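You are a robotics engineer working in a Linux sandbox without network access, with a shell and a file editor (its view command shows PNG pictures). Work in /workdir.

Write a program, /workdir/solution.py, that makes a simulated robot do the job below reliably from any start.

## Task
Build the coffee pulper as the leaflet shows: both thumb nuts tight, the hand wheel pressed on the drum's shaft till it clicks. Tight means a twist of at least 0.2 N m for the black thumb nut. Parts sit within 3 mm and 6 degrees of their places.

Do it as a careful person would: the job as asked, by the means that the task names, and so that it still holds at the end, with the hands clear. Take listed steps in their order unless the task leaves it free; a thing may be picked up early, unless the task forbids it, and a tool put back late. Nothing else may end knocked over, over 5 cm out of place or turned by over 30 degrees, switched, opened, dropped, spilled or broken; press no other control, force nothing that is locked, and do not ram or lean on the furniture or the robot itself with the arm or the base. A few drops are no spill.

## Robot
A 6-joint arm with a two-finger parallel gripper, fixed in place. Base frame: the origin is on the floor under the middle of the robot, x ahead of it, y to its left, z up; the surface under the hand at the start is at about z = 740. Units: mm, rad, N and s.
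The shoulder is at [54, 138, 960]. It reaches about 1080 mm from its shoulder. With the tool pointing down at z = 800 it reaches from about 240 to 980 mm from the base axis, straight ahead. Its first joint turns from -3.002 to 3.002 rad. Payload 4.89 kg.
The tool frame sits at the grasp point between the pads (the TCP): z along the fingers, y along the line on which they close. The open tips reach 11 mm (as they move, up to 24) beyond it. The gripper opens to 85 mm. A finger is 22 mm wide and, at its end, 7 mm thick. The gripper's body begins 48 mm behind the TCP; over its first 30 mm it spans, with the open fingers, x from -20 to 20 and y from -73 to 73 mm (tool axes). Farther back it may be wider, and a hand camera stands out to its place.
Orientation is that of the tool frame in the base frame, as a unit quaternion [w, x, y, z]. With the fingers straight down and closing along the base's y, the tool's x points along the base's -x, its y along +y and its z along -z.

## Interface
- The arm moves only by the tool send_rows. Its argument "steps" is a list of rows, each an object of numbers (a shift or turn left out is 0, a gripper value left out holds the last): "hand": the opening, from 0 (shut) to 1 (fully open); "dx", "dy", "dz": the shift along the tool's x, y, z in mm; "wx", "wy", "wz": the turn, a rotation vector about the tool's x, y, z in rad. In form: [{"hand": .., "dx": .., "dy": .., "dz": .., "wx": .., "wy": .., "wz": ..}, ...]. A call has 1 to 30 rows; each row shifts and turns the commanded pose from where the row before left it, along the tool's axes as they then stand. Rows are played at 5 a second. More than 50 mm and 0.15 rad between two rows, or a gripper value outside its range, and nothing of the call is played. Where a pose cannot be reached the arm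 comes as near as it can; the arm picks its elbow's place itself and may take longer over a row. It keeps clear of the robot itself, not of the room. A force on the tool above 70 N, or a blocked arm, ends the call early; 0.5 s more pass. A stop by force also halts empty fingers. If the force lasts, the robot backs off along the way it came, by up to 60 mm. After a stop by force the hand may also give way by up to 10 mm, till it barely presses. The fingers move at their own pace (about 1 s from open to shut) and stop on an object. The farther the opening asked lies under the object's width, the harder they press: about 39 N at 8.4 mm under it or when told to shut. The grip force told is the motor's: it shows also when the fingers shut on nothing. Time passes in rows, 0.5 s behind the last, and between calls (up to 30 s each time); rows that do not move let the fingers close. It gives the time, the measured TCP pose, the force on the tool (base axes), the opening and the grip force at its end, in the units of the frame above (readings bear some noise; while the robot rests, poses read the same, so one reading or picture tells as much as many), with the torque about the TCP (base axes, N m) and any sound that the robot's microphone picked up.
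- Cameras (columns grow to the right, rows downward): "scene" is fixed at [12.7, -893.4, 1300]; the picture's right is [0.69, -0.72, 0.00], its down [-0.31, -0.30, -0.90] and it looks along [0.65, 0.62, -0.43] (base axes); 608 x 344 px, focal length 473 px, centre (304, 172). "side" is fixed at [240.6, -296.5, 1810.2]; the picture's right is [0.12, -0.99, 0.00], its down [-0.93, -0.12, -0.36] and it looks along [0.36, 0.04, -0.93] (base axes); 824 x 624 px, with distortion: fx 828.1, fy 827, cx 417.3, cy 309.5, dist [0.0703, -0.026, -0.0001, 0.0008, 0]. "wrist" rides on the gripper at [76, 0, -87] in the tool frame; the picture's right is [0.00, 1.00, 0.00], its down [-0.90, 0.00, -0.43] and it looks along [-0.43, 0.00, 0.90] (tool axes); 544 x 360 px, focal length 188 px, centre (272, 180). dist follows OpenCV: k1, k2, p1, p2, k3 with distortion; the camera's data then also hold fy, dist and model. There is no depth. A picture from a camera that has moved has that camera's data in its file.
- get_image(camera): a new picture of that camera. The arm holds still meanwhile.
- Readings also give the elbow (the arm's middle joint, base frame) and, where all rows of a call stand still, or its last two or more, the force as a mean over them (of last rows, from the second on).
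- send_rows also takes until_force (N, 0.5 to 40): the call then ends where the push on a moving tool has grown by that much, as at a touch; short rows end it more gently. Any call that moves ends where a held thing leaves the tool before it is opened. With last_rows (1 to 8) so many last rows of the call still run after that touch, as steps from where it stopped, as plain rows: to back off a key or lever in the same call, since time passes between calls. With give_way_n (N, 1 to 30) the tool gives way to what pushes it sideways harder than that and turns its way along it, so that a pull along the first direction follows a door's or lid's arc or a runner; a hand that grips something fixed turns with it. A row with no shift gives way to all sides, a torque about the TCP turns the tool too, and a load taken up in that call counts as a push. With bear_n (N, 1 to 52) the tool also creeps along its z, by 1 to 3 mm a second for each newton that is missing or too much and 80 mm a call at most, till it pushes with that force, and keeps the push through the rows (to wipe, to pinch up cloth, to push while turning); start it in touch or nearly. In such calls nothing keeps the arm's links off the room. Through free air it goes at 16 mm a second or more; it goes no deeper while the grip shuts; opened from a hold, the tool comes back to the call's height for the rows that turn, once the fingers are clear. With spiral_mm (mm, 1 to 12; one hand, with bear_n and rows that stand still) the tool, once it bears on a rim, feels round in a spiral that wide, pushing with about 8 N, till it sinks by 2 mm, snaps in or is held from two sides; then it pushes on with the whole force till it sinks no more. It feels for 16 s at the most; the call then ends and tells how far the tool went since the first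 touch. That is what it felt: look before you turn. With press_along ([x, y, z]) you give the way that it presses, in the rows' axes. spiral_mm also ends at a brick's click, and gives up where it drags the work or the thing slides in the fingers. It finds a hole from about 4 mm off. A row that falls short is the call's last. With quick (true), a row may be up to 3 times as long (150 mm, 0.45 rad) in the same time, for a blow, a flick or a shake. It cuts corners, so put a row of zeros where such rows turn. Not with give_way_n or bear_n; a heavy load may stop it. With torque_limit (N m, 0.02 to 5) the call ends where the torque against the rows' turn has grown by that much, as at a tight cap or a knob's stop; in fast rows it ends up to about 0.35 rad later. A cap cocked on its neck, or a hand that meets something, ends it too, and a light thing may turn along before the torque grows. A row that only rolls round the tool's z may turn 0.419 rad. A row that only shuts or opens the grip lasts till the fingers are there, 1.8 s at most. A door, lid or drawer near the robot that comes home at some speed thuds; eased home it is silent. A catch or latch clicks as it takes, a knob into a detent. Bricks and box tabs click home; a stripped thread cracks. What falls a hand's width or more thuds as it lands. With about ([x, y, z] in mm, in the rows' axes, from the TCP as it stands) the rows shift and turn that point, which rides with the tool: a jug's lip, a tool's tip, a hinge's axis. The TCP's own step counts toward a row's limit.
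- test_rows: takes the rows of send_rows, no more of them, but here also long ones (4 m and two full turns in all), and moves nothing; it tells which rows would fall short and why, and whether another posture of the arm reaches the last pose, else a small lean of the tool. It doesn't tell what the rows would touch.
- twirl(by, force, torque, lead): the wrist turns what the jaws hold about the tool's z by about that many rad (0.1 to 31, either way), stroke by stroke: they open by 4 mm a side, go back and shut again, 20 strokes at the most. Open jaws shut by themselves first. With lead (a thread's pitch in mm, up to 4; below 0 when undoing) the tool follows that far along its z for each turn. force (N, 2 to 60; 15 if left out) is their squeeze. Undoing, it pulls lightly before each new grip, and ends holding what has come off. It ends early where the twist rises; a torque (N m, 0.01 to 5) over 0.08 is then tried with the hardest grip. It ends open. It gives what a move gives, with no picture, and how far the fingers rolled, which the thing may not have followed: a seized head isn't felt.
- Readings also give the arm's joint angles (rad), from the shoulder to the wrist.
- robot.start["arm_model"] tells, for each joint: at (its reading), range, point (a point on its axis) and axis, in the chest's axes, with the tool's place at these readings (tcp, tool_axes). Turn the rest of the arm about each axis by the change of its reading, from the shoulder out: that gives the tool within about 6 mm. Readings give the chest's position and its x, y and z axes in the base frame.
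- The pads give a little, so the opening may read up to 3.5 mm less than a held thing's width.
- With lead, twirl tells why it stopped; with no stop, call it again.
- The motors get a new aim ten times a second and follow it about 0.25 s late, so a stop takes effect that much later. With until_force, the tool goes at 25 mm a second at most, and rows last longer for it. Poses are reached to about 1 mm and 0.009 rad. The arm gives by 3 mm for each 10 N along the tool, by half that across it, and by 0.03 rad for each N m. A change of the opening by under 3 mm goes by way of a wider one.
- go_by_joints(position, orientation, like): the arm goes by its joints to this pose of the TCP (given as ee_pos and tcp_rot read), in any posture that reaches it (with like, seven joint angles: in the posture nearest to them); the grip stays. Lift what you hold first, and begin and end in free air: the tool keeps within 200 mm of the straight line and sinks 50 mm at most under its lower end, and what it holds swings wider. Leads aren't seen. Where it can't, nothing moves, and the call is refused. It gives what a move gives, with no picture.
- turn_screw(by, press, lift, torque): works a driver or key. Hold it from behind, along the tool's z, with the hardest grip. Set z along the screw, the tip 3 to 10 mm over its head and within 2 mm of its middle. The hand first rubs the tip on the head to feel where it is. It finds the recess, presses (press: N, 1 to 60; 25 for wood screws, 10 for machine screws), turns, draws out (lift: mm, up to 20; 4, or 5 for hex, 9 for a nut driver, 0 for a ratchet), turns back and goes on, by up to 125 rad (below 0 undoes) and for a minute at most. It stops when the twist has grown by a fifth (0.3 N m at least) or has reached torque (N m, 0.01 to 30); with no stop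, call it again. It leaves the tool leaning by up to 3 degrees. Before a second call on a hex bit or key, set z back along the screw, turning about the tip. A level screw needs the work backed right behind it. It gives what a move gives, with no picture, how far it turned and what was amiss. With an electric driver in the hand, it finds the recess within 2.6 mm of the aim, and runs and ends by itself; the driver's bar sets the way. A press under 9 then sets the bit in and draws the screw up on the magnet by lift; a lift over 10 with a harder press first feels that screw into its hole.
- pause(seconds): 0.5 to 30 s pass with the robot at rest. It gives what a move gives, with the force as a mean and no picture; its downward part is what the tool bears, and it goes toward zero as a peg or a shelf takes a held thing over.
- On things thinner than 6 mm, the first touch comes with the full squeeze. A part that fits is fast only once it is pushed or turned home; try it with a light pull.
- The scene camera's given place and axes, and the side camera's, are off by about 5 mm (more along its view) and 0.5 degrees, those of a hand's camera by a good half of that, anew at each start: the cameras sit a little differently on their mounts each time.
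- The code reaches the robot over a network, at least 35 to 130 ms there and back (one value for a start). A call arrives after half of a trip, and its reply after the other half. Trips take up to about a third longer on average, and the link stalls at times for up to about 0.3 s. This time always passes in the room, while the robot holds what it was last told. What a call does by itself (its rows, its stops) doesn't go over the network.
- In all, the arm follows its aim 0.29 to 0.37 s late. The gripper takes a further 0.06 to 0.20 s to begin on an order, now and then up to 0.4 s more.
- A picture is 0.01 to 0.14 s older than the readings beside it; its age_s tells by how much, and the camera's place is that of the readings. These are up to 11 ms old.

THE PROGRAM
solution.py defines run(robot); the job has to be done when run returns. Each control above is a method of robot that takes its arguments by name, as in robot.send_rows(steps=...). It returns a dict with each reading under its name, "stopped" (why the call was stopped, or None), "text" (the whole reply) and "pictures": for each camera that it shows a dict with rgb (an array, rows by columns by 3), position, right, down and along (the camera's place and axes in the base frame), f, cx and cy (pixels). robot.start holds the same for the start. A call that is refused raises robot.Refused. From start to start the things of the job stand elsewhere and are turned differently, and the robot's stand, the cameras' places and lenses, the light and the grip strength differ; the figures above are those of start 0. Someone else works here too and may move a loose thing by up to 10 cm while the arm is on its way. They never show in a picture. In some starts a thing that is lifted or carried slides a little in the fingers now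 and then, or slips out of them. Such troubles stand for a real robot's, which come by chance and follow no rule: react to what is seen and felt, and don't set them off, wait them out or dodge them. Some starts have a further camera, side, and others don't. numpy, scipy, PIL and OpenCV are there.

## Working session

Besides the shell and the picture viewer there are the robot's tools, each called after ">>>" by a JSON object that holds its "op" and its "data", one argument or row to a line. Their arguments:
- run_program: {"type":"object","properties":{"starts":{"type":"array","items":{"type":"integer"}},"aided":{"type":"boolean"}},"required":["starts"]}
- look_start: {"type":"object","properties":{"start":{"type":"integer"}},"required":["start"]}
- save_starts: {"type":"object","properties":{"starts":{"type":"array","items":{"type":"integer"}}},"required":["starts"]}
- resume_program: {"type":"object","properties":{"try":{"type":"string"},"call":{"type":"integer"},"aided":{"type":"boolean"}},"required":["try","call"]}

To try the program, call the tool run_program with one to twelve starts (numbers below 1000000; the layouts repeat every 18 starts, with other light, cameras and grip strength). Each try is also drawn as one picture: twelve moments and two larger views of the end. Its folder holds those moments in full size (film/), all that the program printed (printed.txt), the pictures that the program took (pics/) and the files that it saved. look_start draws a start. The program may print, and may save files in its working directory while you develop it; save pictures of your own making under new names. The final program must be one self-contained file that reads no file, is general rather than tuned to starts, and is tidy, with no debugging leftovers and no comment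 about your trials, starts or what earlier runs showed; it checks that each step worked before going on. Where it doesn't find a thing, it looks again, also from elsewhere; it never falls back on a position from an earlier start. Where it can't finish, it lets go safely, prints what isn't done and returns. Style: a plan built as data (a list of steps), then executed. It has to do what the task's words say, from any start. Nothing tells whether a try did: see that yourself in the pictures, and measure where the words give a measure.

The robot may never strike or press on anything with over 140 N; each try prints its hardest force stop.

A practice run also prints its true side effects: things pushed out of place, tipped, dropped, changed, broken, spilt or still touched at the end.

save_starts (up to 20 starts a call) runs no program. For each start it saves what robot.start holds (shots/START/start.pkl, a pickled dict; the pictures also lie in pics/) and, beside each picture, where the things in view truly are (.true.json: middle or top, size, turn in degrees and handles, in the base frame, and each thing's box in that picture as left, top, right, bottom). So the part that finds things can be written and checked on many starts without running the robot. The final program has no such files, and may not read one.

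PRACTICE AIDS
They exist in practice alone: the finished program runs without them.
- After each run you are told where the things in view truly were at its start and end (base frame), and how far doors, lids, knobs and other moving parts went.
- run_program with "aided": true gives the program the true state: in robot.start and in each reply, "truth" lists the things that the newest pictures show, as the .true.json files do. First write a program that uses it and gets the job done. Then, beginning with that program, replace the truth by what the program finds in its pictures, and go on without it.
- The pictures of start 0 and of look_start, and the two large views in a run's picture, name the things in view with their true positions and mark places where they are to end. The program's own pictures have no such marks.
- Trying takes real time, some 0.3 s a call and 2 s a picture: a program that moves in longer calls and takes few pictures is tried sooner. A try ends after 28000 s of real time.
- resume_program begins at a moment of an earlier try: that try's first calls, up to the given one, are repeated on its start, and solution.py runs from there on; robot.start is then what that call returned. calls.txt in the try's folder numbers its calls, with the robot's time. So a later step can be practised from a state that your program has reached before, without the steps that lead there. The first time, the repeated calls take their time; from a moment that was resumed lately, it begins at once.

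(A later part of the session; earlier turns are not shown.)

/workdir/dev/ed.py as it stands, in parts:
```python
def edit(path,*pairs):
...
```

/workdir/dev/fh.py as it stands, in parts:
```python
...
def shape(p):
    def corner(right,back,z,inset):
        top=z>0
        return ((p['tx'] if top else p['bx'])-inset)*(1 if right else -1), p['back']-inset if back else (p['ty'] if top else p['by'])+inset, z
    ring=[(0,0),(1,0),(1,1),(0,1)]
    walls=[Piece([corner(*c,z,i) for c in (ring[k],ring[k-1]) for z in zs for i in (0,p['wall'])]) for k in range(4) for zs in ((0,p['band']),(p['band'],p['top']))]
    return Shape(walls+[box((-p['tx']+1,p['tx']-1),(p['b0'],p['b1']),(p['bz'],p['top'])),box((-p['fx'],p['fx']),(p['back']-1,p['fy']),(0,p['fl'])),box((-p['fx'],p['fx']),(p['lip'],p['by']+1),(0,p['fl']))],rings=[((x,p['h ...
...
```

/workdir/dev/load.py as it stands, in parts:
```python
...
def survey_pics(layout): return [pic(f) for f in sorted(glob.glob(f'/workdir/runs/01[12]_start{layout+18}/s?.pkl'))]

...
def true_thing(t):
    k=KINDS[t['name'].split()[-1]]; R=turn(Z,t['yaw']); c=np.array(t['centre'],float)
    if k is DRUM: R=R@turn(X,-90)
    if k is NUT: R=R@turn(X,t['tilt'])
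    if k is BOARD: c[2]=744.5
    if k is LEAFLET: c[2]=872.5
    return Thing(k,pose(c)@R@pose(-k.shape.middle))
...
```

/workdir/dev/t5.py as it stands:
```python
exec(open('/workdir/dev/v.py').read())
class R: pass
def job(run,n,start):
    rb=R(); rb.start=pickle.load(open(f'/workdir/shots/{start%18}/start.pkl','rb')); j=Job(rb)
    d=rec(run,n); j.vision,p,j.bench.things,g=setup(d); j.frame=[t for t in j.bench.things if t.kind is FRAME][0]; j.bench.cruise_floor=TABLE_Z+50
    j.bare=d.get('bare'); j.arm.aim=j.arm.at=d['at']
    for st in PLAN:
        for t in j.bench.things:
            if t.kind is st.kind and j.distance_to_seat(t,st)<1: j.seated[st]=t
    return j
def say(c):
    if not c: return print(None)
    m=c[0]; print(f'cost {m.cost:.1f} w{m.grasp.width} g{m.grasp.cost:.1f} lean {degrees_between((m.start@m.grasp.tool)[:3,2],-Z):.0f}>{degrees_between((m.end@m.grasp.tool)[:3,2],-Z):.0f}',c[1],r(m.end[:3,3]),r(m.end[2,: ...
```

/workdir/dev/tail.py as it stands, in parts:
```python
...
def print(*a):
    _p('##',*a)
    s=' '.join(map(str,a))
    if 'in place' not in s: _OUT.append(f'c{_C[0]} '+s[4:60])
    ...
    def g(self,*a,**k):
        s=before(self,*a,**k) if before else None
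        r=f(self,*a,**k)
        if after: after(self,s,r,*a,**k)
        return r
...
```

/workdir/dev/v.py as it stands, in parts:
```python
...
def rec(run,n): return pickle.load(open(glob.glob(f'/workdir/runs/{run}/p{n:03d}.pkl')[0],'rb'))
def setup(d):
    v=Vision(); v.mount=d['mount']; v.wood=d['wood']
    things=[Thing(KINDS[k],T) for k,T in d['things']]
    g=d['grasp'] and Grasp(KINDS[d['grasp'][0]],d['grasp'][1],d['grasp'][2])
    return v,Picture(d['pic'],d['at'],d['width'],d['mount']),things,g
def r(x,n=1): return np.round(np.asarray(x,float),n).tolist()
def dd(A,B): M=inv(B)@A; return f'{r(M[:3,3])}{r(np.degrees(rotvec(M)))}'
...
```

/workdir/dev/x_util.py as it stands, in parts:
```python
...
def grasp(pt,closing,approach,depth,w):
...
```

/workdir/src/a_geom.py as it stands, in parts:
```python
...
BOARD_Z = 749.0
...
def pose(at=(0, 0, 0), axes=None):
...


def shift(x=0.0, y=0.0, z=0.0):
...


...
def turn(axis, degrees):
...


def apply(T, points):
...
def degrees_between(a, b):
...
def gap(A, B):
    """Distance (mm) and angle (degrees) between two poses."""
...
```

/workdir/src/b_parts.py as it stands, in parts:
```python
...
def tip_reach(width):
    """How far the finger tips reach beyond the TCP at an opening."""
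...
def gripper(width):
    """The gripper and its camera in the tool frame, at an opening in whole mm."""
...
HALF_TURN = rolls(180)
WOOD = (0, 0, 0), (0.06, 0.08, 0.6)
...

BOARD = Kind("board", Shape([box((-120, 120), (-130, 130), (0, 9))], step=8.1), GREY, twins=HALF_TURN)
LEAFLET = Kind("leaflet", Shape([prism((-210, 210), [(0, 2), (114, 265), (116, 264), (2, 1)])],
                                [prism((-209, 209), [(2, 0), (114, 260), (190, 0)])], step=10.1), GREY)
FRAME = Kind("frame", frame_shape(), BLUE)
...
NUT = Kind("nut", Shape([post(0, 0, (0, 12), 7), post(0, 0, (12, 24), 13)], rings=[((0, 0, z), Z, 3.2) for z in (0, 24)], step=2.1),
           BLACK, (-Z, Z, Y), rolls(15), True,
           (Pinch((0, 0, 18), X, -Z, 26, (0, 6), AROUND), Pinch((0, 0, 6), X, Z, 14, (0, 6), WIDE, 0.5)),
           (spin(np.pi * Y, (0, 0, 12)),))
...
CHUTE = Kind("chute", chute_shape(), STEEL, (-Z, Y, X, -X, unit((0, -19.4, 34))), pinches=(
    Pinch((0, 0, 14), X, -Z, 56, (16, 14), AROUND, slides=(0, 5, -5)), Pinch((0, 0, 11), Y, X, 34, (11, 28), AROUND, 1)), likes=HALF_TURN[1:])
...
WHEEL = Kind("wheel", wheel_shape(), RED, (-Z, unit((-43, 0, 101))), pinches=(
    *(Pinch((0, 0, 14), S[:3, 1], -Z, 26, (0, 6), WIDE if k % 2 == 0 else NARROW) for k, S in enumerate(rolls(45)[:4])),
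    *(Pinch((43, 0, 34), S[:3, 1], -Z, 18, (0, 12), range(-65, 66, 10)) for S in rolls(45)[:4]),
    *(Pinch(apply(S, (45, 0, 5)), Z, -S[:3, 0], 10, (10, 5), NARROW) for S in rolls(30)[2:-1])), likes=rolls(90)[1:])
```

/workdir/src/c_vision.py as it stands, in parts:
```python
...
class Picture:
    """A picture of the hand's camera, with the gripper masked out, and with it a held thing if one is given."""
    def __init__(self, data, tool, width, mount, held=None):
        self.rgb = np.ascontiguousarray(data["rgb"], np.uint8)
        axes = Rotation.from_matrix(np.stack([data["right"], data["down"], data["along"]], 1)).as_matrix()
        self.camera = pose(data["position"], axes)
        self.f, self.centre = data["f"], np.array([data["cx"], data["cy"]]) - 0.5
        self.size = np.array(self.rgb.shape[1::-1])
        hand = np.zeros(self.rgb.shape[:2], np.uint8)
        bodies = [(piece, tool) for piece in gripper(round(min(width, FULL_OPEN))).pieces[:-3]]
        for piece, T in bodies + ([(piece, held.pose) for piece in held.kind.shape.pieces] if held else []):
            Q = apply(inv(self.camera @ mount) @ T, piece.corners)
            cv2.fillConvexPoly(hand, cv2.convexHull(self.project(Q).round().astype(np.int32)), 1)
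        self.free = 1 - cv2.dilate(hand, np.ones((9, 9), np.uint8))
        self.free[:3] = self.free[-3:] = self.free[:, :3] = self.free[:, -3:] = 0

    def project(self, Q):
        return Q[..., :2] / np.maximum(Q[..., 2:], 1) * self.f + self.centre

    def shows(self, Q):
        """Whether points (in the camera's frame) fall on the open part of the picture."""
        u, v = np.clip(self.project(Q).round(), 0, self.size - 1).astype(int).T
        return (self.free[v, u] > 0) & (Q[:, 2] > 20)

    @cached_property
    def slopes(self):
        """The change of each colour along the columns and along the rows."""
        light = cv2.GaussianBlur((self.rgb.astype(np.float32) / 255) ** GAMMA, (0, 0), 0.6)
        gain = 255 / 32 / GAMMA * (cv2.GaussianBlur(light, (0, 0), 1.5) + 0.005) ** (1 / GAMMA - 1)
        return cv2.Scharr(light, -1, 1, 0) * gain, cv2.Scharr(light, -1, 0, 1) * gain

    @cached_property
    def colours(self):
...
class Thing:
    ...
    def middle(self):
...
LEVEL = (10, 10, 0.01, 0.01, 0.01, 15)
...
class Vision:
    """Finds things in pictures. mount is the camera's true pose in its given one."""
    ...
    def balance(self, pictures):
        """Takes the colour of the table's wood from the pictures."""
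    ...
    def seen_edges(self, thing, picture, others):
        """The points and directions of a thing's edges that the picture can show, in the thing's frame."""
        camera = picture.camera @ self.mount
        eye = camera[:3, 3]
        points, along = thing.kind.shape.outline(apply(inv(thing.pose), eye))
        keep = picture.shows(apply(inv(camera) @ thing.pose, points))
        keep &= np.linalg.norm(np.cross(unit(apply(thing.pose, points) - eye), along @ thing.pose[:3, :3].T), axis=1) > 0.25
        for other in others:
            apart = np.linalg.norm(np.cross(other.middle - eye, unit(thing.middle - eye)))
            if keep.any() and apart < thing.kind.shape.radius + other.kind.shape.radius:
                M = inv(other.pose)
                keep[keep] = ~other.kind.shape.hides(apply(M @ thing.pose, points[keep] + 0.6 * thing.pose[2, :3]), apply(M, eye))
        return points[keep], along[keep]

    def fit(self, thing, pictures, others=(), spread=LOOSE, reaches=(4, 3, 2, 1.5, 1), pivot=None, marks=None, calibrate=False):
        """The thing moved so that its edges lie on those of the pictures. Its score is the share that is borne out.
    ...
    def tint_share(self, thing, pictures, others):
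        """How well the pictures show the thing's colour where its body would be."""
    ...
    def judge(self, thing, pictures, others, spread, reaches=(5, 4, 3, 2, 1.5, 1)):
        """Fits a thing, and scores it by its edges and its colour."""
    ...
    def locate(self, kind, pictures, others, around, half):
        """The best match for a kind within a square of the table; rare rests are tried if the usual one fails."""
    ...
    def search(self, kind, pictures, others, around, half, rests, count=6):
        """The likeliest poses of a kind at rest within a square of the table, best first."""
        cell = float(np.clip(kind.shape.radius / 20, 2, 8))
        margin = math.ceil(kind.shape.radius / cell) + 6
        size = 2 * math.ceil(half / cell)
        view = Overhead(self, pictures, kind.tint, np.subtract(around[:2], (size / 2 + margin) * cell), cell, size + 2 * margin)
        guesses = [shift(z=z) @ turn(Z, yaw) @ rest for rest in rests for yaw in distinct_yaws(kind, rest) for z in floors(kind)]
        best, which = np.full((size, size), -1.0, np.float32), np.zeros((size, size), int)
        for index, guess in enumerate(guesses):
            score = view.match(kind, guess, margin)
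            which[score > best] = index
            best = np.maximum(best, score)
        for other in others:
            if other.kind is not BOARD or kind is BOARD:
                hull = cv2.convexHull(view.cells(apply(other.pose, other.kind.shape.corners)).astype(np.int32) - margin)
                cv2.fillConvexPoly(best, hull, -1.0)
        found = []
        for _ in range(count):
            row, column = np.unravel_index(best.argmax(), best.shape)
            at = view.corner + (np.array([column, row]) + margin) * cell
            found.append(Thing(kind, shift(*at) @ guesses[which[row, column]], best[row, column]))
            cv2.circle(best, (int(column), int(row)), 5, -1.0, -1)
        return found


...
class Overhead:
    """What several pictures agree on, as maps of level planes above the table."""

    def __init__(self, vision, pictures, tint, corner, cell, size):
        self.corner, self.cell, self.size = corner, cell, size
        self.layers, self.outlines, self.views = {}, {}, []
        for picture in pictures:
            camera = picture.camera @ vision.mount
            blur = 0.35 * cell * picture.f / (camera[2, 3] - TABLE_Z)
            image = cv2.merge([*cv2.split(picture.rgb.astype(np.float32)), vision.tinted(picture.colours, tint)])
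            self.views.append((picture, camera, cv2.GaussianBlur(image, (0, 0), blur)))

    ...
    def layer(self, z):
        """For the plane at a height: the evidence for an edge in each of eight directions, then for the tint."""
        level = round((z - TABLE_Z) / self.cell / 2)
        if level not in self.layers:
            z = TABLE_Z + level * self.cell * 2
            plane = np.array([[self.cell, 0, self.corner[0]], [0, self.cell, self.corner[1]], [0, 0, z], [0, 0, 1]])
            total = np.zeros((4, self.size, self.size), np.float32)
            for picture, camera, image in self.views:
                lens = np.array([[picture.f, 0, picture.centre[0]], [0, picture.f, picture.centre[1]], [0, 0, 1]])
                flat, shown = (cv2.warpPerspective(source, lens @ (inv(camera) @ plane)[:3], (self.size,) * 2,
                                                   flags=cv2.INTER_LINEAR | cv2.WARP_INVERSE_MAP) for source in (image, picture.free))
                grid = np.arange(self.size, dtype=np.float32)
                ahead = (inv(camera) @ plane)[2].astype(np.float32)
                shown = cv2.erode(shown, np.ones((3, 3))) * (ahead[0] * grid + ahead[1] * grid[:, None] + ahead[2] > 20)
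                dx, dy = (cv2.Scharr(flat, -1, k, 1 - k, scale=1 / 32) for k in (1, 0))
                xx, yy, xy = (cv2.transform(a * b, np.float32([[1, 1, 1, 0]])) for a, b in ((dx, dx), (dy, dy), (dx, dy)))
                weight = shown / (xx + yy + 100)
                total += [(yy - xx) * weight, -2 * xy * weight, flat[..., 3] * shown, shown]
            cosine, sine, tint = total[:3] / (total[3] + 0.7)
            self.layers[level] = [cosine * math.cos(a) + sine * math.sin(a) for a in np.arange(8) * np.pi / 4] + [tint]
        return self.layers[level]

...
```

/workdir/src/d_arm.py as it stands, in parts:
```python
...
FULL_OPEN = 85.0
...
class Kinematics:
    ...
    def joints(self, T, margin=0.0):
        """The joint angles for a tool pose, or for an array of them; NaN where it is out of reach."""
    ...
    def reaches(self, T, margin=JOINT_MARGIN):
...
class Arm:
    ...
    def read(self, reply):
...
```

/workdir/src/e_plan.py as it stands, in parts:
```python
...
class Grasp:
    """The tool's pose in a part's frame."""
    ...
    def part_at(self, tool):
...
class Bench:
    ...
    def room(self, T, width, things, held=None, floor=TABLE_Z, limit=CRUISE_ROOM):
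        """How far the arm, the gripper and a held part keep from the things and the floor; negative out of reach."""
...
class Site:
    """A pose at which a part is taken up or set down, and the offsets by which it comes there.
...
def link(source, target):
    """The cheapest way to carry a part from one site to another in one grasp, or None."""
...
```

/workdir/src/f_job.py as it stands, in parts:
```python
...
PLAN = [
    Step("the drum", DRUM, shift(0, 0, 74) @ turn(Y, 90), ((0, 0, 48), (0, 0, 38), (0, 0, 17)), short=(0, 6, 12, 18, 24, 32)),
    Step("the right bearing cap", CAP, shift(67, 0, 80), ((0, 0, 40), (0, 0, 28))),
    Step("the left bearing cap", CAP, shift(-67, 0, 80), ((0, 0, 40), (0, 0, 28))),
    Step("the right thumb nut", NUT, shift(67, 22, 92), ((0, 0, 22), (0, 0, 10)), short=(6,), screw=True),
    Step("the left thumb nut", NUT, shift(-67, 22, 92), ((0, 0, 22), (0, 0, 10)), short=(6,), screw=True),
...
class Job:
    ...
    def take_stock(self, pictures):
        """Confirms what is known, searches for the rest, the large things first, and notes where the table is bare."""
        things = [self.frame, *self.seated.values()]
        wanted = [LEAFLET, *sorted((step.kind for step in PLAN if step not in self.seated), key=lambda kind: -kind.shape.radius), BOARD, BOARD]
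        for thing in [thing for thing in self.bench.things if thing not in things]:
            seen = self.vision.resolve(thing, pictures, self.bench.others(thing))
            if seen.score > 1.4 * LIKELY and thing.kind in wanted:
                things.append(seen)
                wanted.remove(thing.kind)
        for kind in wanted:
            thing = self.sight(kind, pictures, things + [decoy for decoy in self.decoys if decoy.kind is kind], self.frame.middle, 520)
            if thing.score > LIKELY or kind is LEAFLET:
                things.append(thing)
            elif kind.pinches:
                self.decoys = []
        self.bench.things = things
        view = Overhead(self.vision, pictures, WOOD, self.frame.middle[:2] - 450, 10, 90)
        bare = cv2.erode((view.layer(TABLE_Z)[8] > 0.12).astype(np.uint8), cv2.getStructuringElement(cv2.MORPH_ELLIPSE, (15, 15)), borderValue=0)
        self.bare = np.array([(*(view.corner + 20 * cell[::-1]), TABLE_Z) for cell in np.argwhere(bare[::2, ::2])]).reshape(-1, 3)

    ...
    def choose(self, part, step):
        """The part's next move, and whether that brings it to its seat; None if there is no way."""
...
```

View /workdir/o8.png

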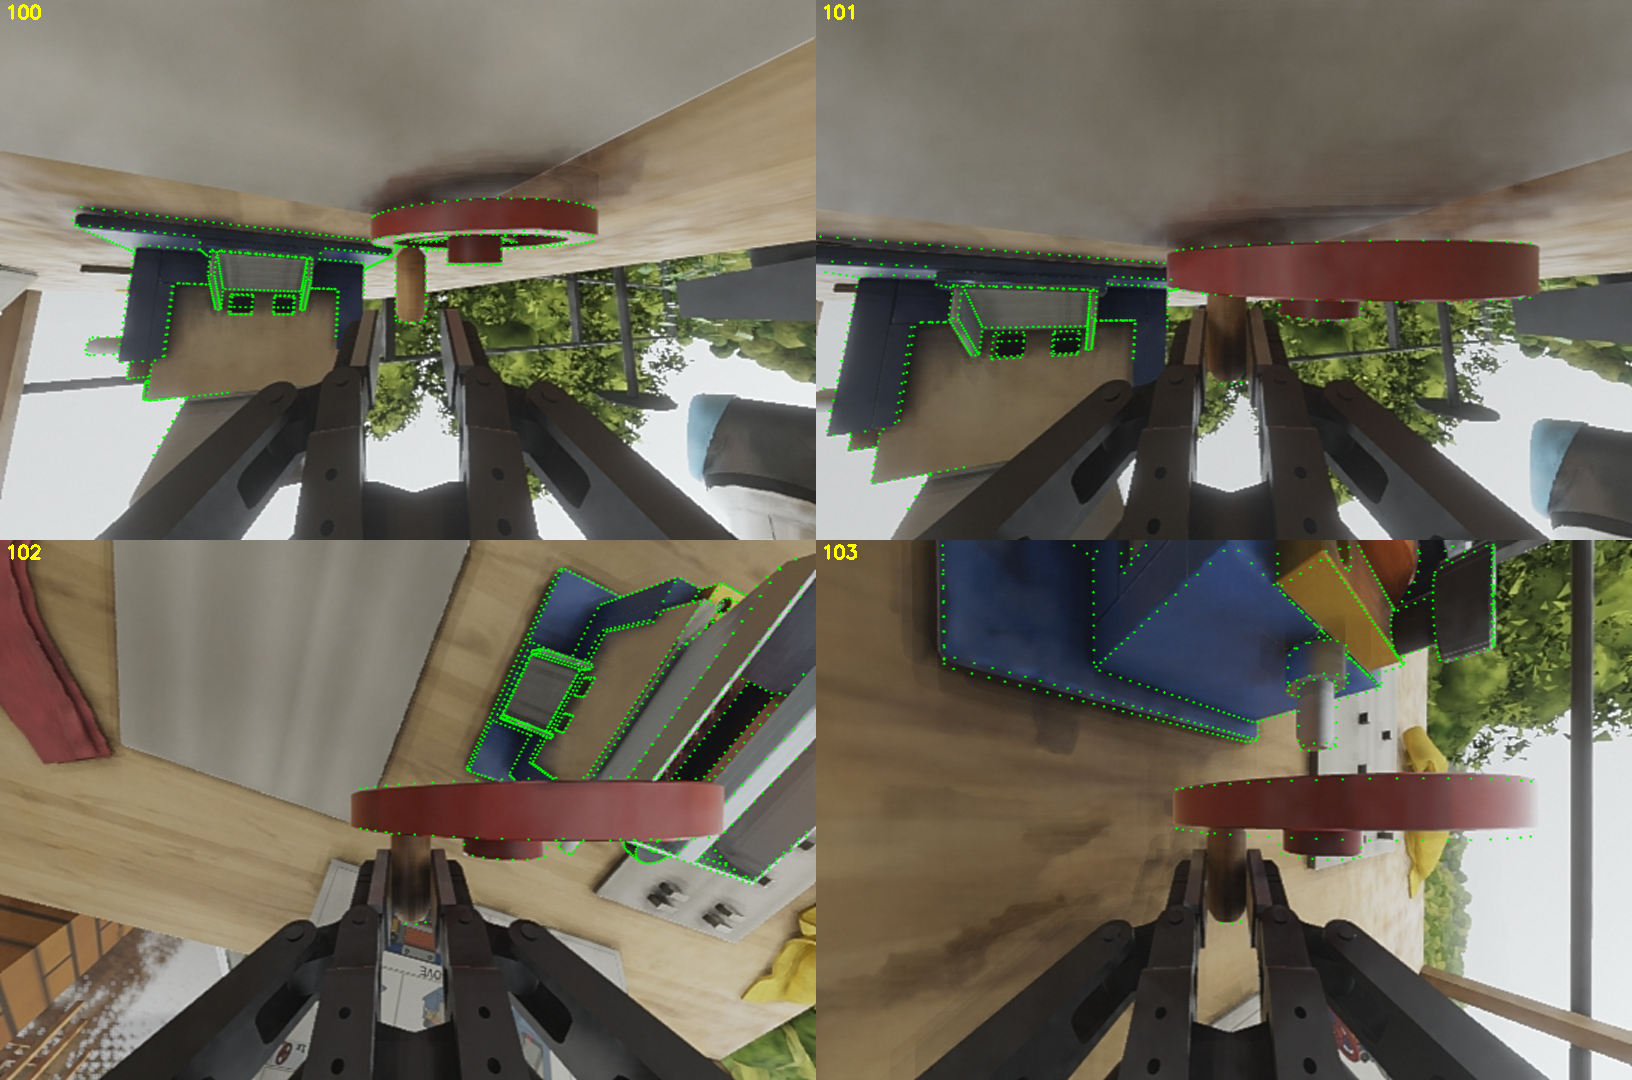

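View /workdir/o.png

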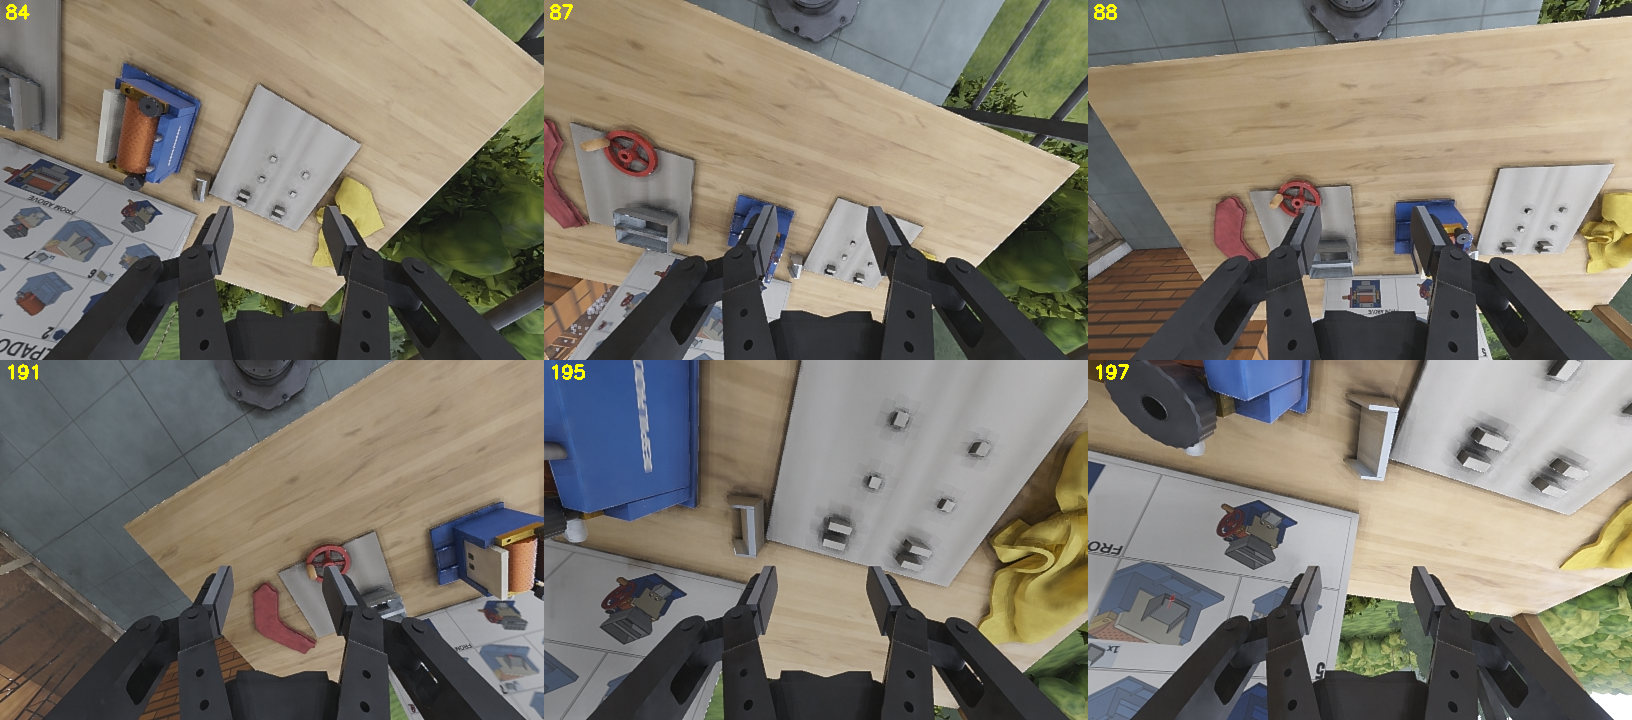

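```bash
cd /workdir && export OMP_NUM_THREADS=1; cat > dev/t8.py <<'E'
exec(open('/workdir/dev/t5.py').read())
d=rec('016_start1',198); v,p,things,g=setup(d); true=[t for t in things if t.kind is CHUTE][0]
known=[t for t in things if t.kind not in (CHUTE,BOARD)]; fr=[t for t in things if t.kind is FRAME][0]
for ns in (range(81,90),range(93,101),range(104,113),range(195,198)):
    pics=[setup(rec('016_start1',n))[1] for n in ns]
    f=v.fit(true,pics,known,LEVEL); print('true fit',round(f.score,2),f.points,'tint',round(v.tint_share(f,pics,known),2),gap(f.pose,true.pose))
    for rests in (CHUTE.rests[:1],CHUTE.rests[1:]):
        t=time.time(); gs=v.search(CHUTE,pics,known,fr.middle,520,rests,40)
        print(round(time.time()-t,1),[(i,round(float(g.score),2),round(gap(g.pose,true.pose)[1]),round(v.judge(g,pics,known,LEVEL).score,2)) for i,g in enumerate(gs) if np.linalg.norm(g.middle-true.middle)<15][:3],'top',[(r(g.middle[:2],0),round(float(g.score),2)) for g in gs[:6]])
E
python dev/t8.py
```

```text
true fit 0.58 967 tint 0.37 (np.float64(0.04605812001588586), 0.009278655978665064)
9.5 [] top [([419.0, -510.0], 0.41), ([679.0, -224.0], 0.38), ([409.0, -520.0], 0.37), ([239.0, -262.0], 0.36), ([815.0, -366.0], 0.36), ([679.0, -236.0], 0.35)]
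24.6 [] top [([421.0, -514.0], 0.42), ([681.0, -232.0], 0.4), ([823.0, -376.0], 0.38), ([415.0, -526.0], 0.38), ([813.0, -364.0], 0.37), ([809.0, -888.0], 0.37)]
true fit 0.54 1001 tint 0.51 (np.float64(0.2618981795910865), 0.07302937954220062)
9.7 [(17, 0.32, 176, np.float64(0.33))] top [([419.0, -504.0], 0.41), ([677.0, -234.0], 0.39), ([411.0, -512.0], 0.37), ([679.0, -224.0], 0.37), ([923.0, -282.0], 0.36), ([431.0, -504.0], 0.35)]
25.6 [] top [([683.0, -232.0], 0.42), ([425.0, -512.0], 0.41), ([413.0, -526.0], 0.39), ([681.0, -222.0], 0.38), ([643.0, -682.0], 0.38), ([737.0, -180.0], 0.37)]
true fit 0.56 957 tint 0.36 (np.float64(0.17855107170819837), 0.168800456721569)
8.9 [] top [([419.0, -510.0], 0.42), ([681.0, -224.0], 0.37), ([409.0, -520.0], 0.36), ([267.0, -234.0], 0.35), ([237.0, -262.0], 0.35), ([813.0, -366.0], 0.35)]
21.2 [] top [([423.0, -512.0], 0.4), ([681.0, -230.0], 0.4), ([823.0, -374.0], 0.38), ([811.0, -362.0], 0.38), ([413.0, -528.0], 0.38), ([809.0, -888.0], 0.36)]
true fit 0.63 565 tint 0.43 (np.float64(0.0011904100188258767), 0.003676857822947824)
4.1 [(0, 0.48, 176, np.float64(0.22)), (3, 0.4, 176, np.float64(0.16))] top [([801.0, -422.0], 0.48), ([913.0, -298.0], 0.44), ([901.0, -308.0], 0.41), ([791.0, -426.0], 0.4), ([839.0, -366.0], 0.4), ([857.0, -346.0], 0.4)]
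17.4 [(0, 0.51, 0, np.float64(0.63)), (4, 0.4, 0, np.float64(0.18)), (16, 0.35, 0, np.float64(0.26))] top [([797.0, -428.0], 0.51), ([845.0, -360.0], 0.46), ([829.0, -380.0], 0.43), ([907.0, -302.0], 0.43), ([799.0, -418.0], 0.4), ([917.0, -296.0], 0.4)]
```

```bash
cd /workdir && export OMP_NUM_THREADS=1; cat > dev/t9.py <<'E'
exec(open('/workdir/dev/t5.py').read())
j=job('016_start4',103,4); d=rec('016_start4',103); g=setup(d)[3]; b=j.bench
j.part=Thing(WHEEL,np.eye(4)); 
pads=d['at']@shift(z=tip_reach(g.width)-6); part=g.part_at(d['at'])
T0=shift(*(-36*j.frame.pose[:3,0]))@part.pose
M=pose((-0.7,0.1,2))@turn(Y,-0.9)
g2=Grasp(WHEEL,inv(M@inv(g.tool)),g.width)
for gg in (g,g2):
    T=T0@gg.tool
    print('q',r(j.arm.kin.joints(T),2),'z',r(T[2,3]),'body',r(T[2,3]-100*T[2,2]))
    for nm,U in (('seat',T),('back',T@shift(z=-45)),('way',pose(36*j.frame.pose[:3,0])@T),('at',d['at'])):
        print(nm,r(j.arm.kin.joints(U),2),j.arm.kin.reaches(U),r(b.room(U,24,b.things)),r(b.room(U,24,[])),r(b.room(U,24,b.things,gg)),[(t.kind.name,r(b.room(U,24,[t],floor=0))) for t in b.things if b.room(U,24,[t],floor=0)<b.room(U,24,[],floor=0)])
print(r(j.arm.kin.low,2),r(j.arm.kin.high,2))
j=job('016_start17',58,17); part=min((t for t in j.bench.things if t.kind is NUT),key=lambda t:t.middle[2]); print(r(part.pose,2),[(t.kind.name,r(t.middle,0)) for t in j.bench.things],len(j.bare))
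t=time.time(); say(j.choose(part,PLAN[4])); print(time.time()-t)
src=Site(j.bench,part,part.pose); m=link(src,src); print(m and (m.cost,m.grasp.width))
E
python dev/t9.py; python dev/v.py 016_start17 55,56,57,93
```

```text
q [0.76, 1.21, 0.66, 1.24, 0.91, -0.47] z 780.4 body 844.3
seat [0.76, 1.21, 0.66, 1.24, 0.91, -0.47] True 8.0 8.0 -7.8 [('hopper', 16.4), ('drum', 10.5), ('frame', 17.4)]
back [0.73, 1.26, 0.48, 1.1, 0.93, -0.5] True 15.1 20.0 -1.4 [('drum', 15.1)]
way [0.77, 1.4, 0.27, 1.05, 0.91, -0.47] True 1.5 8.0 1.5 [('leaflet', 1.5)]
at [0.77, 1.4, 0.27, 1.05, 0.91, -0.47] True 1.5 8.0 1.5 [('leaflet', 1.5)]
q [0.76, 1.23, 0.62, 1.2, 0.92, -0.48] z 781.8 body 845.2
seat [0.76, 1.23, 0.62, 1.2, 0.92, -0.48] True 9.5 9.5 -7.8 [('drum', 11.4), ('frame', 17.2)]
back [0.73, 1.29, 0.42, 1.05, 0.94, -0.51] True 15.5 20.0 -0.8 [('drum', 15.5)]
way [0.77, 1.45, 0.17, 0.97, 0.91, -0.48] False -1.7 9.5 -1.7 [('leaflet', -1.7)]
at [0.77, 1.4, 0.27, 1.05, 0.91, -0.47] True 1.5 8.0 1.5 [('leaflet', 1.5)]
[-2.97, -1.66, 0.03, -1.15, 0.15, -3.05] [2.97, 1.95, 2.86, 4.76, 2.99, 3.05]
[[0.31, 0.0, -0.95, 635.9], [0.95, -0.0, 0.31, -462.08], [-0.0, -1.0, -0.0, 752.75], [0.0, 0.0, 0.0, 1.0]] [('nut', [789.0, -159.0, 844.0]), ('cap', [782.0, -24.0, 826.0]), ('cap', [768.0, -157.0, 826.0]), ('drum', [773.0, -108.0, 814.0]), ('frame', [757.0, -89.0, 799.0]), ('leaflet', [1030.0, -126.0, 873.0]), ('plate', [840.0, 158.0, 785.0]), ('chute', [656.0, 148.0, 769.0]), ('nut', [624.0, -458.0, 753.0]), ('board', [727.0, 156.0, 744.0]), ('board', [744.0, -408.0, 744.0]), ('wheel', [629.0, -312.0, 774.0]), ('hopper', [820.0, -424.0, 778.0])] 167
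None
25.42446541786194
None
```

View /workdir/o.png

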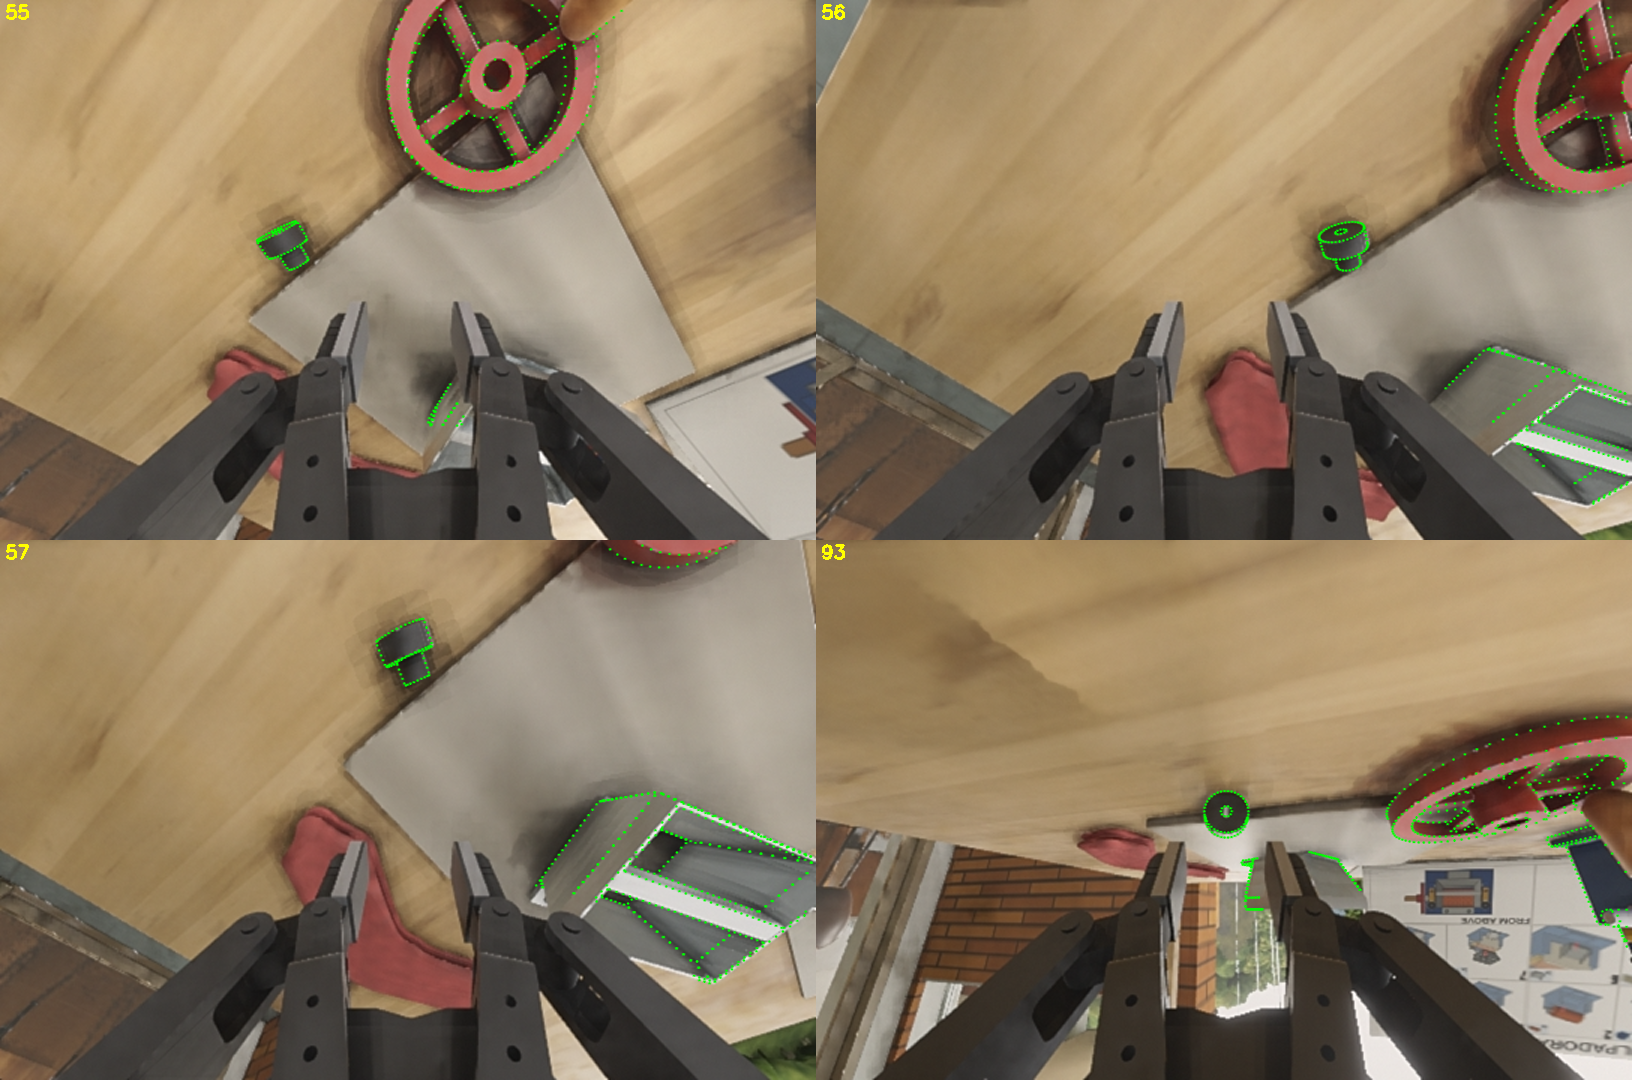

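```bash
cd /workdir && export OMP_NUM_THREADS=1; sed -n 105,114p runs/016_start11/calls.txt; sed -n 514,522p runs/016_start1/calls.txt; python - <<'E'
exec(open('/workdir/dev/t5.py').read())
for run,s,ns in (('016_start11',11,(34,35,36,37)),('016_start1',1,(180,181,182,183,184)),('015_start11',11,(134,135,136))):
    j=job(run,ns[0],s)
    for n in ns:
        d=rec(run,n); print(run,n,d['call'],r(d['at'][:3,3],0),r(j.arm.kin.joints(d['at']),2))
print(TRUTH[0][:2] if isinstance(TRUTH[0],list) else list(TRUTH[0].items())[:2])
for k in range(18): print(k,[(t['name'][:5],t['centre'][:2],t['yaw']) for t in (TRUTH[k] if isinstance(TRUTH[k],list) else TRUTH[k].values()) if 'board' in t['name']])
E
```

```text
105 242.8 s get_image
106 245.2 s send_rows
107 247.4 s send_rows
108 249.6 s send_rows
109 252.8 s send_rows
110 256.5 s send_rows
111 259.1 s send_rows
112 259.1 s get_image
113 261.7 s send_rows
114 261.8 s get_image
514 1458.9 s send_rows
515 1458.9 s get_image
516 1461.5 s send_rows
517 1461.6 s get_image
518 1464.5 s send_rows
519 1470.7 s send_rows
520 1470.8 s get_image
521 1473.5 s send_rows
522 1473.6 s get_image
016_start11 34 100 [523.0, -346.0, 806.0] [-0.88, 0.48, 1.92, 2.41, 1.57, 1.55]
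016_start11 35 105 [523.0, -347.0, 761.0] [-0.88, 0.57, 1.94, 2.51, 1.57, 1.55]
016_start11 36 112 [370.0, -501.0, 1046.0] [-1.25, 0.22, 1.58, 1.79, 1.57, -0.24]
016_start11 37 114 [509.0, -381.0, 1046.0] [-0.94, 0.22, 1.58, 1.79, 1.57, -0.24]
016_start1 180 513 [462.0, -428.0, 1045.0] [-1.05, 0.21, 1.59, 1.8, 1.57, -0.24]
016_start1 181 515 [574.0, -279.0, 1045.0] [-0.73, 0.21, 1.59, 1.8, 1.57, -0.24]
016_start1 182 517 [633.0, -109.0, 1046.0] [-0.42, 0.2, 1.59, 1.79, 1.57, -0.24]
016_start1 183 520 [244.0, -701.0, 1044.0] [-1.5, 0.55, 1.11, 1.66, 1.57, -0.19]
016_start1 184 522 [460.0, -606.0, 1046.0] [-1.17, 0.55, 1.11, 1.66, 1.57, -0.19]
015_start11 134 268 [599.0, -224.0, 1046.0] [-0.62, 0.21, 1.59, 1.79, 1.57, -0.24]
015_start11 135 271 [319.0, -673.0, 1042.0] [-1.39, 0.54, 1.14, 1.68, 1.57, -0.19]
015_start11 136 273 [522.0, -556.0, 1046.0] [-1.06, 0.54, 1.12, 1.67, 1.57, -0.18]
[{'name': 'pulper frame', 'centre': [569.0, -200.0, 799.0], 'size': [168.0, 140.0, 118.0], 'yaw': 36.0, 'tilt': 0, 'foot_top_z': [740.0, 858.0], 'box': [48, 89, 168, 184]}, {'name': 'copper drum', 'centre': [651.0, 49.0, 777.0], 'size': [56.0, 56.0, 176.0], 'yaw': -175.0, 'tilt': 90, 'foot_top_z': [748.0, 806.0], 'box': [190, 164, 264, 192]}]
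0 [('left ', [642.0, 54.0], -85.0), ('right', [672.0, -504.0], -93.0)]
1 [('left ', [824.0, -242.0], -137.0), ('right', [435.0, -654.0], -135.0)]
2 [('right', [400.0, -689.0], -135.0), ('left ', [776.0, -273.0], -132.0)]
3 [('right', [548.0, 400.0], -45.0), ('left ', [134.0, 781.0], -46.0)]
4 [('right', [548.0, 470.0], -45.0), ('left ', [156.0, 840.0], -45.0)]
5 [('left ', [99.0, 775.0], -51.0), ('right', [513.0, 435.0], -45.0)]
6 [('left ', [672.0, 198.0], -82.0), ('right', [720.0, -355.0], -90.0)]
7 [('left ', [444.0, 648.0], -47.0), ('right', [831.0, 258.0], -45.0)]
8 [('left ', [341.0, 753.0], -58.0), ('right', [755.0, 402.0], -49.0)]
9 [('left ', [622.0, -27.0], -90.0), ('right', [620.0, -555.0], -90.0)]
10 [('right', [670.0, -305.0], -90.0), ('left ', [614.0, 236.0], -92.0)]
11 [('right', [541.0, -619.0], -135.0), ('left ', [911.0, -195.0], -133.0)]
12 [('right', [619.0, 400.0], -45.0), ('left ', [252.0, 768.0], -49.0)]
13 [('left ', [740.0, 498.0], -92.0), ('right', [770.0, -55.0], -90.0)]
14 [('right', [670.0, -405.0], -90.0), ('left ', [675.0, 142.0], -95.0)]
15 [('right', [670.0, -205.0], -90.0), ('left ', [628.0, 339.0], -86.0)]
16 [('right', [654.0, 364.0], -45.0), ('left ', [299.0, 741.0], -49.0)]
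17 [('right', [773.0, -408.0], -90.0), ('left ', [743.0, 158.0], -90.0)]
```

```bash
cd /workdir && export OMP_NUM_THREADS=1; python - <<'E'
exec(open('/workdir/dev/t5.py').read())
for run in ('016_start1','015_start11','016_start4'):
    out=[]
    for f in sorted(glob.glob(f'/workdir/runs/{run}/p???.pkl')):
        d=pickle.load(open(f,'rb')); t=degrees_between(d['at'][:3,2],-Z)
        out.append(f'{t:.1f}' if t<3 else '-')
    print(run,' '.join(out[::2]))
d=rec('016_start1',71); v,p,things,g=setup(d); fr=[t for t in things if t.kind is FRAME][0]
print(dd(g.part_at(d['at']).pose,fr.pose@PLAN[5].seat))
E
```

```text
016_start1 0.3 0.1 0.3 0.1 0.1 0.2 0.4 0.2 0.2 - - 0.4 0.5 0.5 - - 0.3 0.4 0.4 0.5 0.4 0.1 0.2 - 0.2 0.2 0.1 0.2 - 0.2 0.1 0.1 0.3 - 0.3 0.3 0.3 0.3 0.3 0.3 0.4 0.2 0.3 0.1 0.2 0.3 0.4 0.0 0.0 0.0 0.0 0.0 0.3 0.3 0.3 0.1 0.1 0.1 0.1 0.2 0.2 0.0 0.2 0.1 0.2 0.1 0.2 0.2 0.2 0.2 0.2 0.1 0.2 0.4 0.0 0.3 0.2 0.0 0.1 0.3 0.3 0.4 0.2 0.1 0.2 0.2 0.2 0.1 0.3 0.1 0.3 0.2 0.2 0.3 0.3 0.3 0.1 0.2 - 0.1 0.2 0.2 - - 0.6 0.3 0.3 0.2 0.5 0.3 0.3 0.3 - 0.2 0.2 - - 0.5
015_start11 0.2 0.1 0.2 0.3 0.2 0.1 0.1 0.2 - 0.2 0.1 0.2 0.3 0.3 0.2 - 0.3 0.2 0.2 0.3 0.2 - 0.1 0.3 0.3 0.2 0.3 - 0.2 0.0 0.2 0.3 0.3 - 0.2 0.1 0.3 0.1 0.1 0.3 - 0.2 0.0 0.0 0.2 0.3 - 0.2 0.3 0.3 0.2 0.3 - 0.3 0.1 0.1 0.0 0.4 - 0.3 0.3 0.4 0.2 0.0 0.3 - 0.0 0.4 0.2 0.2 0.2 0.4 0.0 - 0.4 0.4 0.4 0.1 0.1 - 0.2 0.2 0.2 0.2 0.3 -
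016_start4 0.1 0.3 0.2 0.1 0.2 0.1 0.1 0.1 - - - 0.3 0.3 0.3 0.4 0.5 0.3 0.3 0.2 0.4 0.3 0.3 0.3 0.1 0.3 0.1 0.2 0.2 0.2 0.3 0.2 0.1 0.1 0.2 - 0.1 0.1 0.1 0.1 0.2 0.2 0.1 0.1 0.0 0.1 0.2 0.3 0.1 0.2 0.2 - -
[-2.2, -0.6, 65.1][0.2, -0.2, 0.2]
```

```bash
cd /workdir && export OMP_NUM_THREADS=1; cat > /tmp/e1.py <<'E'
import sys; sys.path.insert(0,'/workdir/dev'); from ed import edit
edit('c_vision.py',
("        hand = np.zeros(self.rgb.shape[:2], np.uint8)","    def project("),'''        hand = np.zeros(self.rgb.shape[:2], np.uint8)
        bodies = [(piece, tool) for piece in gripper(round(min(width, FULL_OPEN))).pieces[:-3]]
        for piece, T in bodies + ([(piece, held.pose) for piece in held.kind.shape.pieces] if held else []):
            cv2.fillConvexPoly(hand, self.silhouette(piece, inv(self.camera @ mount) @ T), 1)
        self.free = 1 - cv2.dilate(hand, np.ones((9, 9), np.uint8))
        self.free[:3] = self.free[-3:] = self.free[:, :3] = self.free[:, -3:] = 0

    def silhouette(self, piece, M):
        return cv2.convexHull(self.project(apply(M, piece.corners)).round().astype(np.int32))

    def unexplained(self, things, mount):
        """The open part of the picture without the things. Of a low piece, on which parts may lie, only the rim counts."""
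        free = self.free.copy()
        for thing in things:
            M = inv(self.camera @ mount) @ thing.pose
            for piece in thing.kind.shape.pieces:
                if apply(M, piece.corners)[:, 2].min() > 5:
                    hull = self.silhouette(piece, M)
                    cv2.polylines(free, [hull], True, 0, 4)
                    if apply(thing.pose, piece.corners)[:, 2].max() > BOARD_Z + 0.5:
                        cv2.fillConvexPoly(free, hull, 0)
        return free

''',
"view = Overhead(self, pictures, kind.tint, np.subtract(around[:2], (size / 2 + margin) * cell), cell, size + 2 * margin)",
"view = Overhead(self, pictures, others, kind.tint, np.subtract(around[:2], (size / 2 + margin) * cell), cell, size + 2 * margin)",
("        for other in others:\n            if other.kind is not BOARD or kind is BOARD:","        found = []\n"),"",
'''    """What several pictures agree on, as maps of level planes above the table."""

    def __init__(self, vision, pictures, tint, corner, cell, size):''','''    """What several pictures agree on, the known things aside, as maps of level planes above the table."""

    def __init__(self, vision, pictures, known, tint, corner, cell, size):''',
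"self.views.append((picture, camera, cv2.GaussianBlur(image, (0, 0), blur)))","self.views.append((picture, camera, cv2.GaussianBlur(image, (0, 0), blur), picture.unexplained(known, vision.mount)))",
"for picture, camera, image in self.views:","for picture, camera, *sources in self.views:","for source in (image, picture.free))","for source in sources)")
edit('f_job.py',"Overhead(self.vision, pictures, WOOD,","Overhead(self.vision, pictures, [], WOOD,")
E
cp -r src /tmp/src_016; python /tmp/e1.py; cat > dev/b1.py <<'E'
exec(open('/workdir/dev/t5.py').read())
def first(run):
    d=rec(run,15); v,_,things,_=setup(d); pics=[setup(rec(run,n))[1] for n in range(1,9)]
    for n,p in zip(range(1,9),pics): dd_=rec(run,n); pics[n-1]=Picture(dd_['pic'],dd_['at'],dd_['width'],v.mount)
    return v,pics,things
if __name__=='__main__' and sys.argv[0].endswith('b1.py'):
  for lay in range(18):
    pics=survey_pics(lay); v=Vision(); v.balance(pics); T=[true_thing(t) for t in TRUTH[lay] if t['name'].split()[-1] in KINDS]
    known=[t for t in T if t.kind in (FRAME,LEAFLET)]; out=[]
    for _ in range(2):
        t0=time.time(); b=v.locate(BOARD,pics,known,known[0].middle,520); known.append(b)
        tb=min((t for t in T if t.kind is BOARD),key=lambda t:np.linalg.norm(t.middle-b.middle))
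        tf=v.judge(tb,pics,known[:-1],LEVEL)
        out.append(f'{np.linalg.norm(tb.middle-b.middle):.0f}mm {min(gap(tb.pose@w,b.pose)[1] for w in BOARD.twins):.0f}d {b.score:.2f}/{tf.score:.2f} {time.time()-t0:.0f}s')
    print(lay,out)
E
python dev/b1.py
```

```text
0 ['1mm 0d 0.61/0.61 1s', '3mm 1d 0.47/0.47 1s']
1 ['5mm 0d 0.51/0.45 1s', '19mm 88d 0.26/0.45 1s']
2 ['3mm 0d 0.65/0.63 1s', '4mm 1d 0.42/0.45 1s']
3 ['5mm 0d 0.59/0.59 1s', '3mm 0d 0.56/0.56 0s']
4 ['3mm 0d 0.52/0.52 1s', '1mm 1d 0.38/0.38 0s']
5 ['2mm 0d 0.51/0.51 1s', '2mm 0d 0.49/0.49 0s']
6 ['7mm 0d 0.55/0.53 1s', '9mm 0d 0.39/0.41 0s']
7 ['2mm 0d 0.55/0.55 1s', '2mm 0d 0.48/0.53 0s']
8 ['5mm 0d 0.60/0.53 1s', '3mm 1d 0.45/0.44 0s']
9 ['5mm 0d 0.58/0.58 1s', '6mm 0d 0.51/0.61 0s']
10 ['2mm 0d 0.64/0.66 1s', '4mm 1d 0.52/0.53 0s']
11 ['9mm 0d 0.54/0.37 1s', '8mm 0d 0.46/0.45 0s']
12 ['3mm 0d 0.40/0.40 1s', '6mm 2d 0.38/0.47 0s']
13 ['4mm 0d 0.71/0.71 0s', '4mm 0d 0.41/0.52 0s']
14 ['4mm 0d 0.57/0.51 1s', '4mm 0d 0.56/0.48 0s']
15 ['2mm 1d 0.62/0.57 0s', '12mm 0d 0.39/0.39 1s']
16 ['2mm 0d 0.50/0.51 1s', '6mm 1d 0.37/0.44 0s']
17 ['4mm 0d 0.59/0.60 1s', '2mm 0d 0.50/0.50 1s']
```

```bash
cd /workdir && export OMP_NUM_THREADS=1; cat > /tmp/e1.py <<'E'
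import sys; sys.path.insert(0,'/workdir/dev'); from ed import edit
edit('b_parts.py',"GREY, twins=HALF_TURN)","GREY, twins=HALF_TURN,\n             likes=tuple(shift(x, y) @ turn(Z, 90) for x in (-10, 10) for y in (-10, 10)))")
edit('f_job.py',"[LEAFLET, *sorted((step.kind for step in PLAN if step not in self.seated), key=lambda kind: -kind.shape.radius), BOARD, BOARD]",
"[LEAFLET, BOARD, BOARD, *sorted((step.kind for step in PLAN if step not in self.seated), key=lambda kind: -kind.shape.radius)]")
E
python /tmp/e1.py; cat > dev/b2.py <<'E'
exec(open('/workdir/dev/t5.py').read())
for lay in map(int,sys.argv[1].split(',')):
    pics=survey_pics(lay); rb=R(); rb.start=pickle.load(open(f'/workdir/shots/{lay}/start.pkl','rb')); j=Job(rb); j.vision.balance(pics)
    T=[true_thing(t) for t in TRUTH[lay] if t['name'].split()[-1] in KINDS]
    j.frame.pose=[t for t in T if t.kind is FRAME][0].pose
    j.frame.pose=j.vision.fit(j.frame,pics,[],LEVEL,(6,5,4,3,2,1.5,1),calibrate=True).pose
    j.bench.things=[j.frame]; t0=time.time(); j.take_stock(pics); out=[]
    for t in T:
        c=[np.linalg.norm(t.middle-u.middle) for u in j.bench.things if u.kind is t.kind]
        if not c or min(c)>6: out.append(f'{t.kind.name} {min(c) if c else -1:.0f}')
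    print(lay,f'{time.time()-t0:.0f}s',f'min {min(t.score for t in j.bench.things[2:]):.2f}',out,flush=True)
E
python dev/b2.py 0,1,2,3,4,5,6,7,8 > o1.txt & python dev/b2.py 9,10,11,12,13,14,15,16,17 > o2.txt; wait; cat o1.txt o2.txt; sed -i 's/not in (CHUTE,BOARD)/not in (CHUTE,)/' dev/t8.py; python dev/t8.py
```

```text
0 61s min 0.43 []
1 42s min 0.49 []
2 51s min 0.46 []
3 57s min 0.41 []
4 53s min 0.34 ['cap 153']
5 53s min 0.41 []
6 52s min 0.44 ['leaflet 6']
7 51s min 0.50 []
8 45s min 0.54 []
9 66s min 0.39 ['plate 36']
10 51s min 0.45 ['plate 19']
11 74s min 0.39 []
12 68s min 0.42 []
13 43s min 0.47 []
14 41s min 0.46 []
15 55s min 0.37 ['cap 117', 'nut 7', 'nut 6']
16 46s min 0.39 []
17 62s min 0.43 []
Still running in the background as job /tmp/bash_jobs.1000/c489f29ca08b (pid 4997).
```

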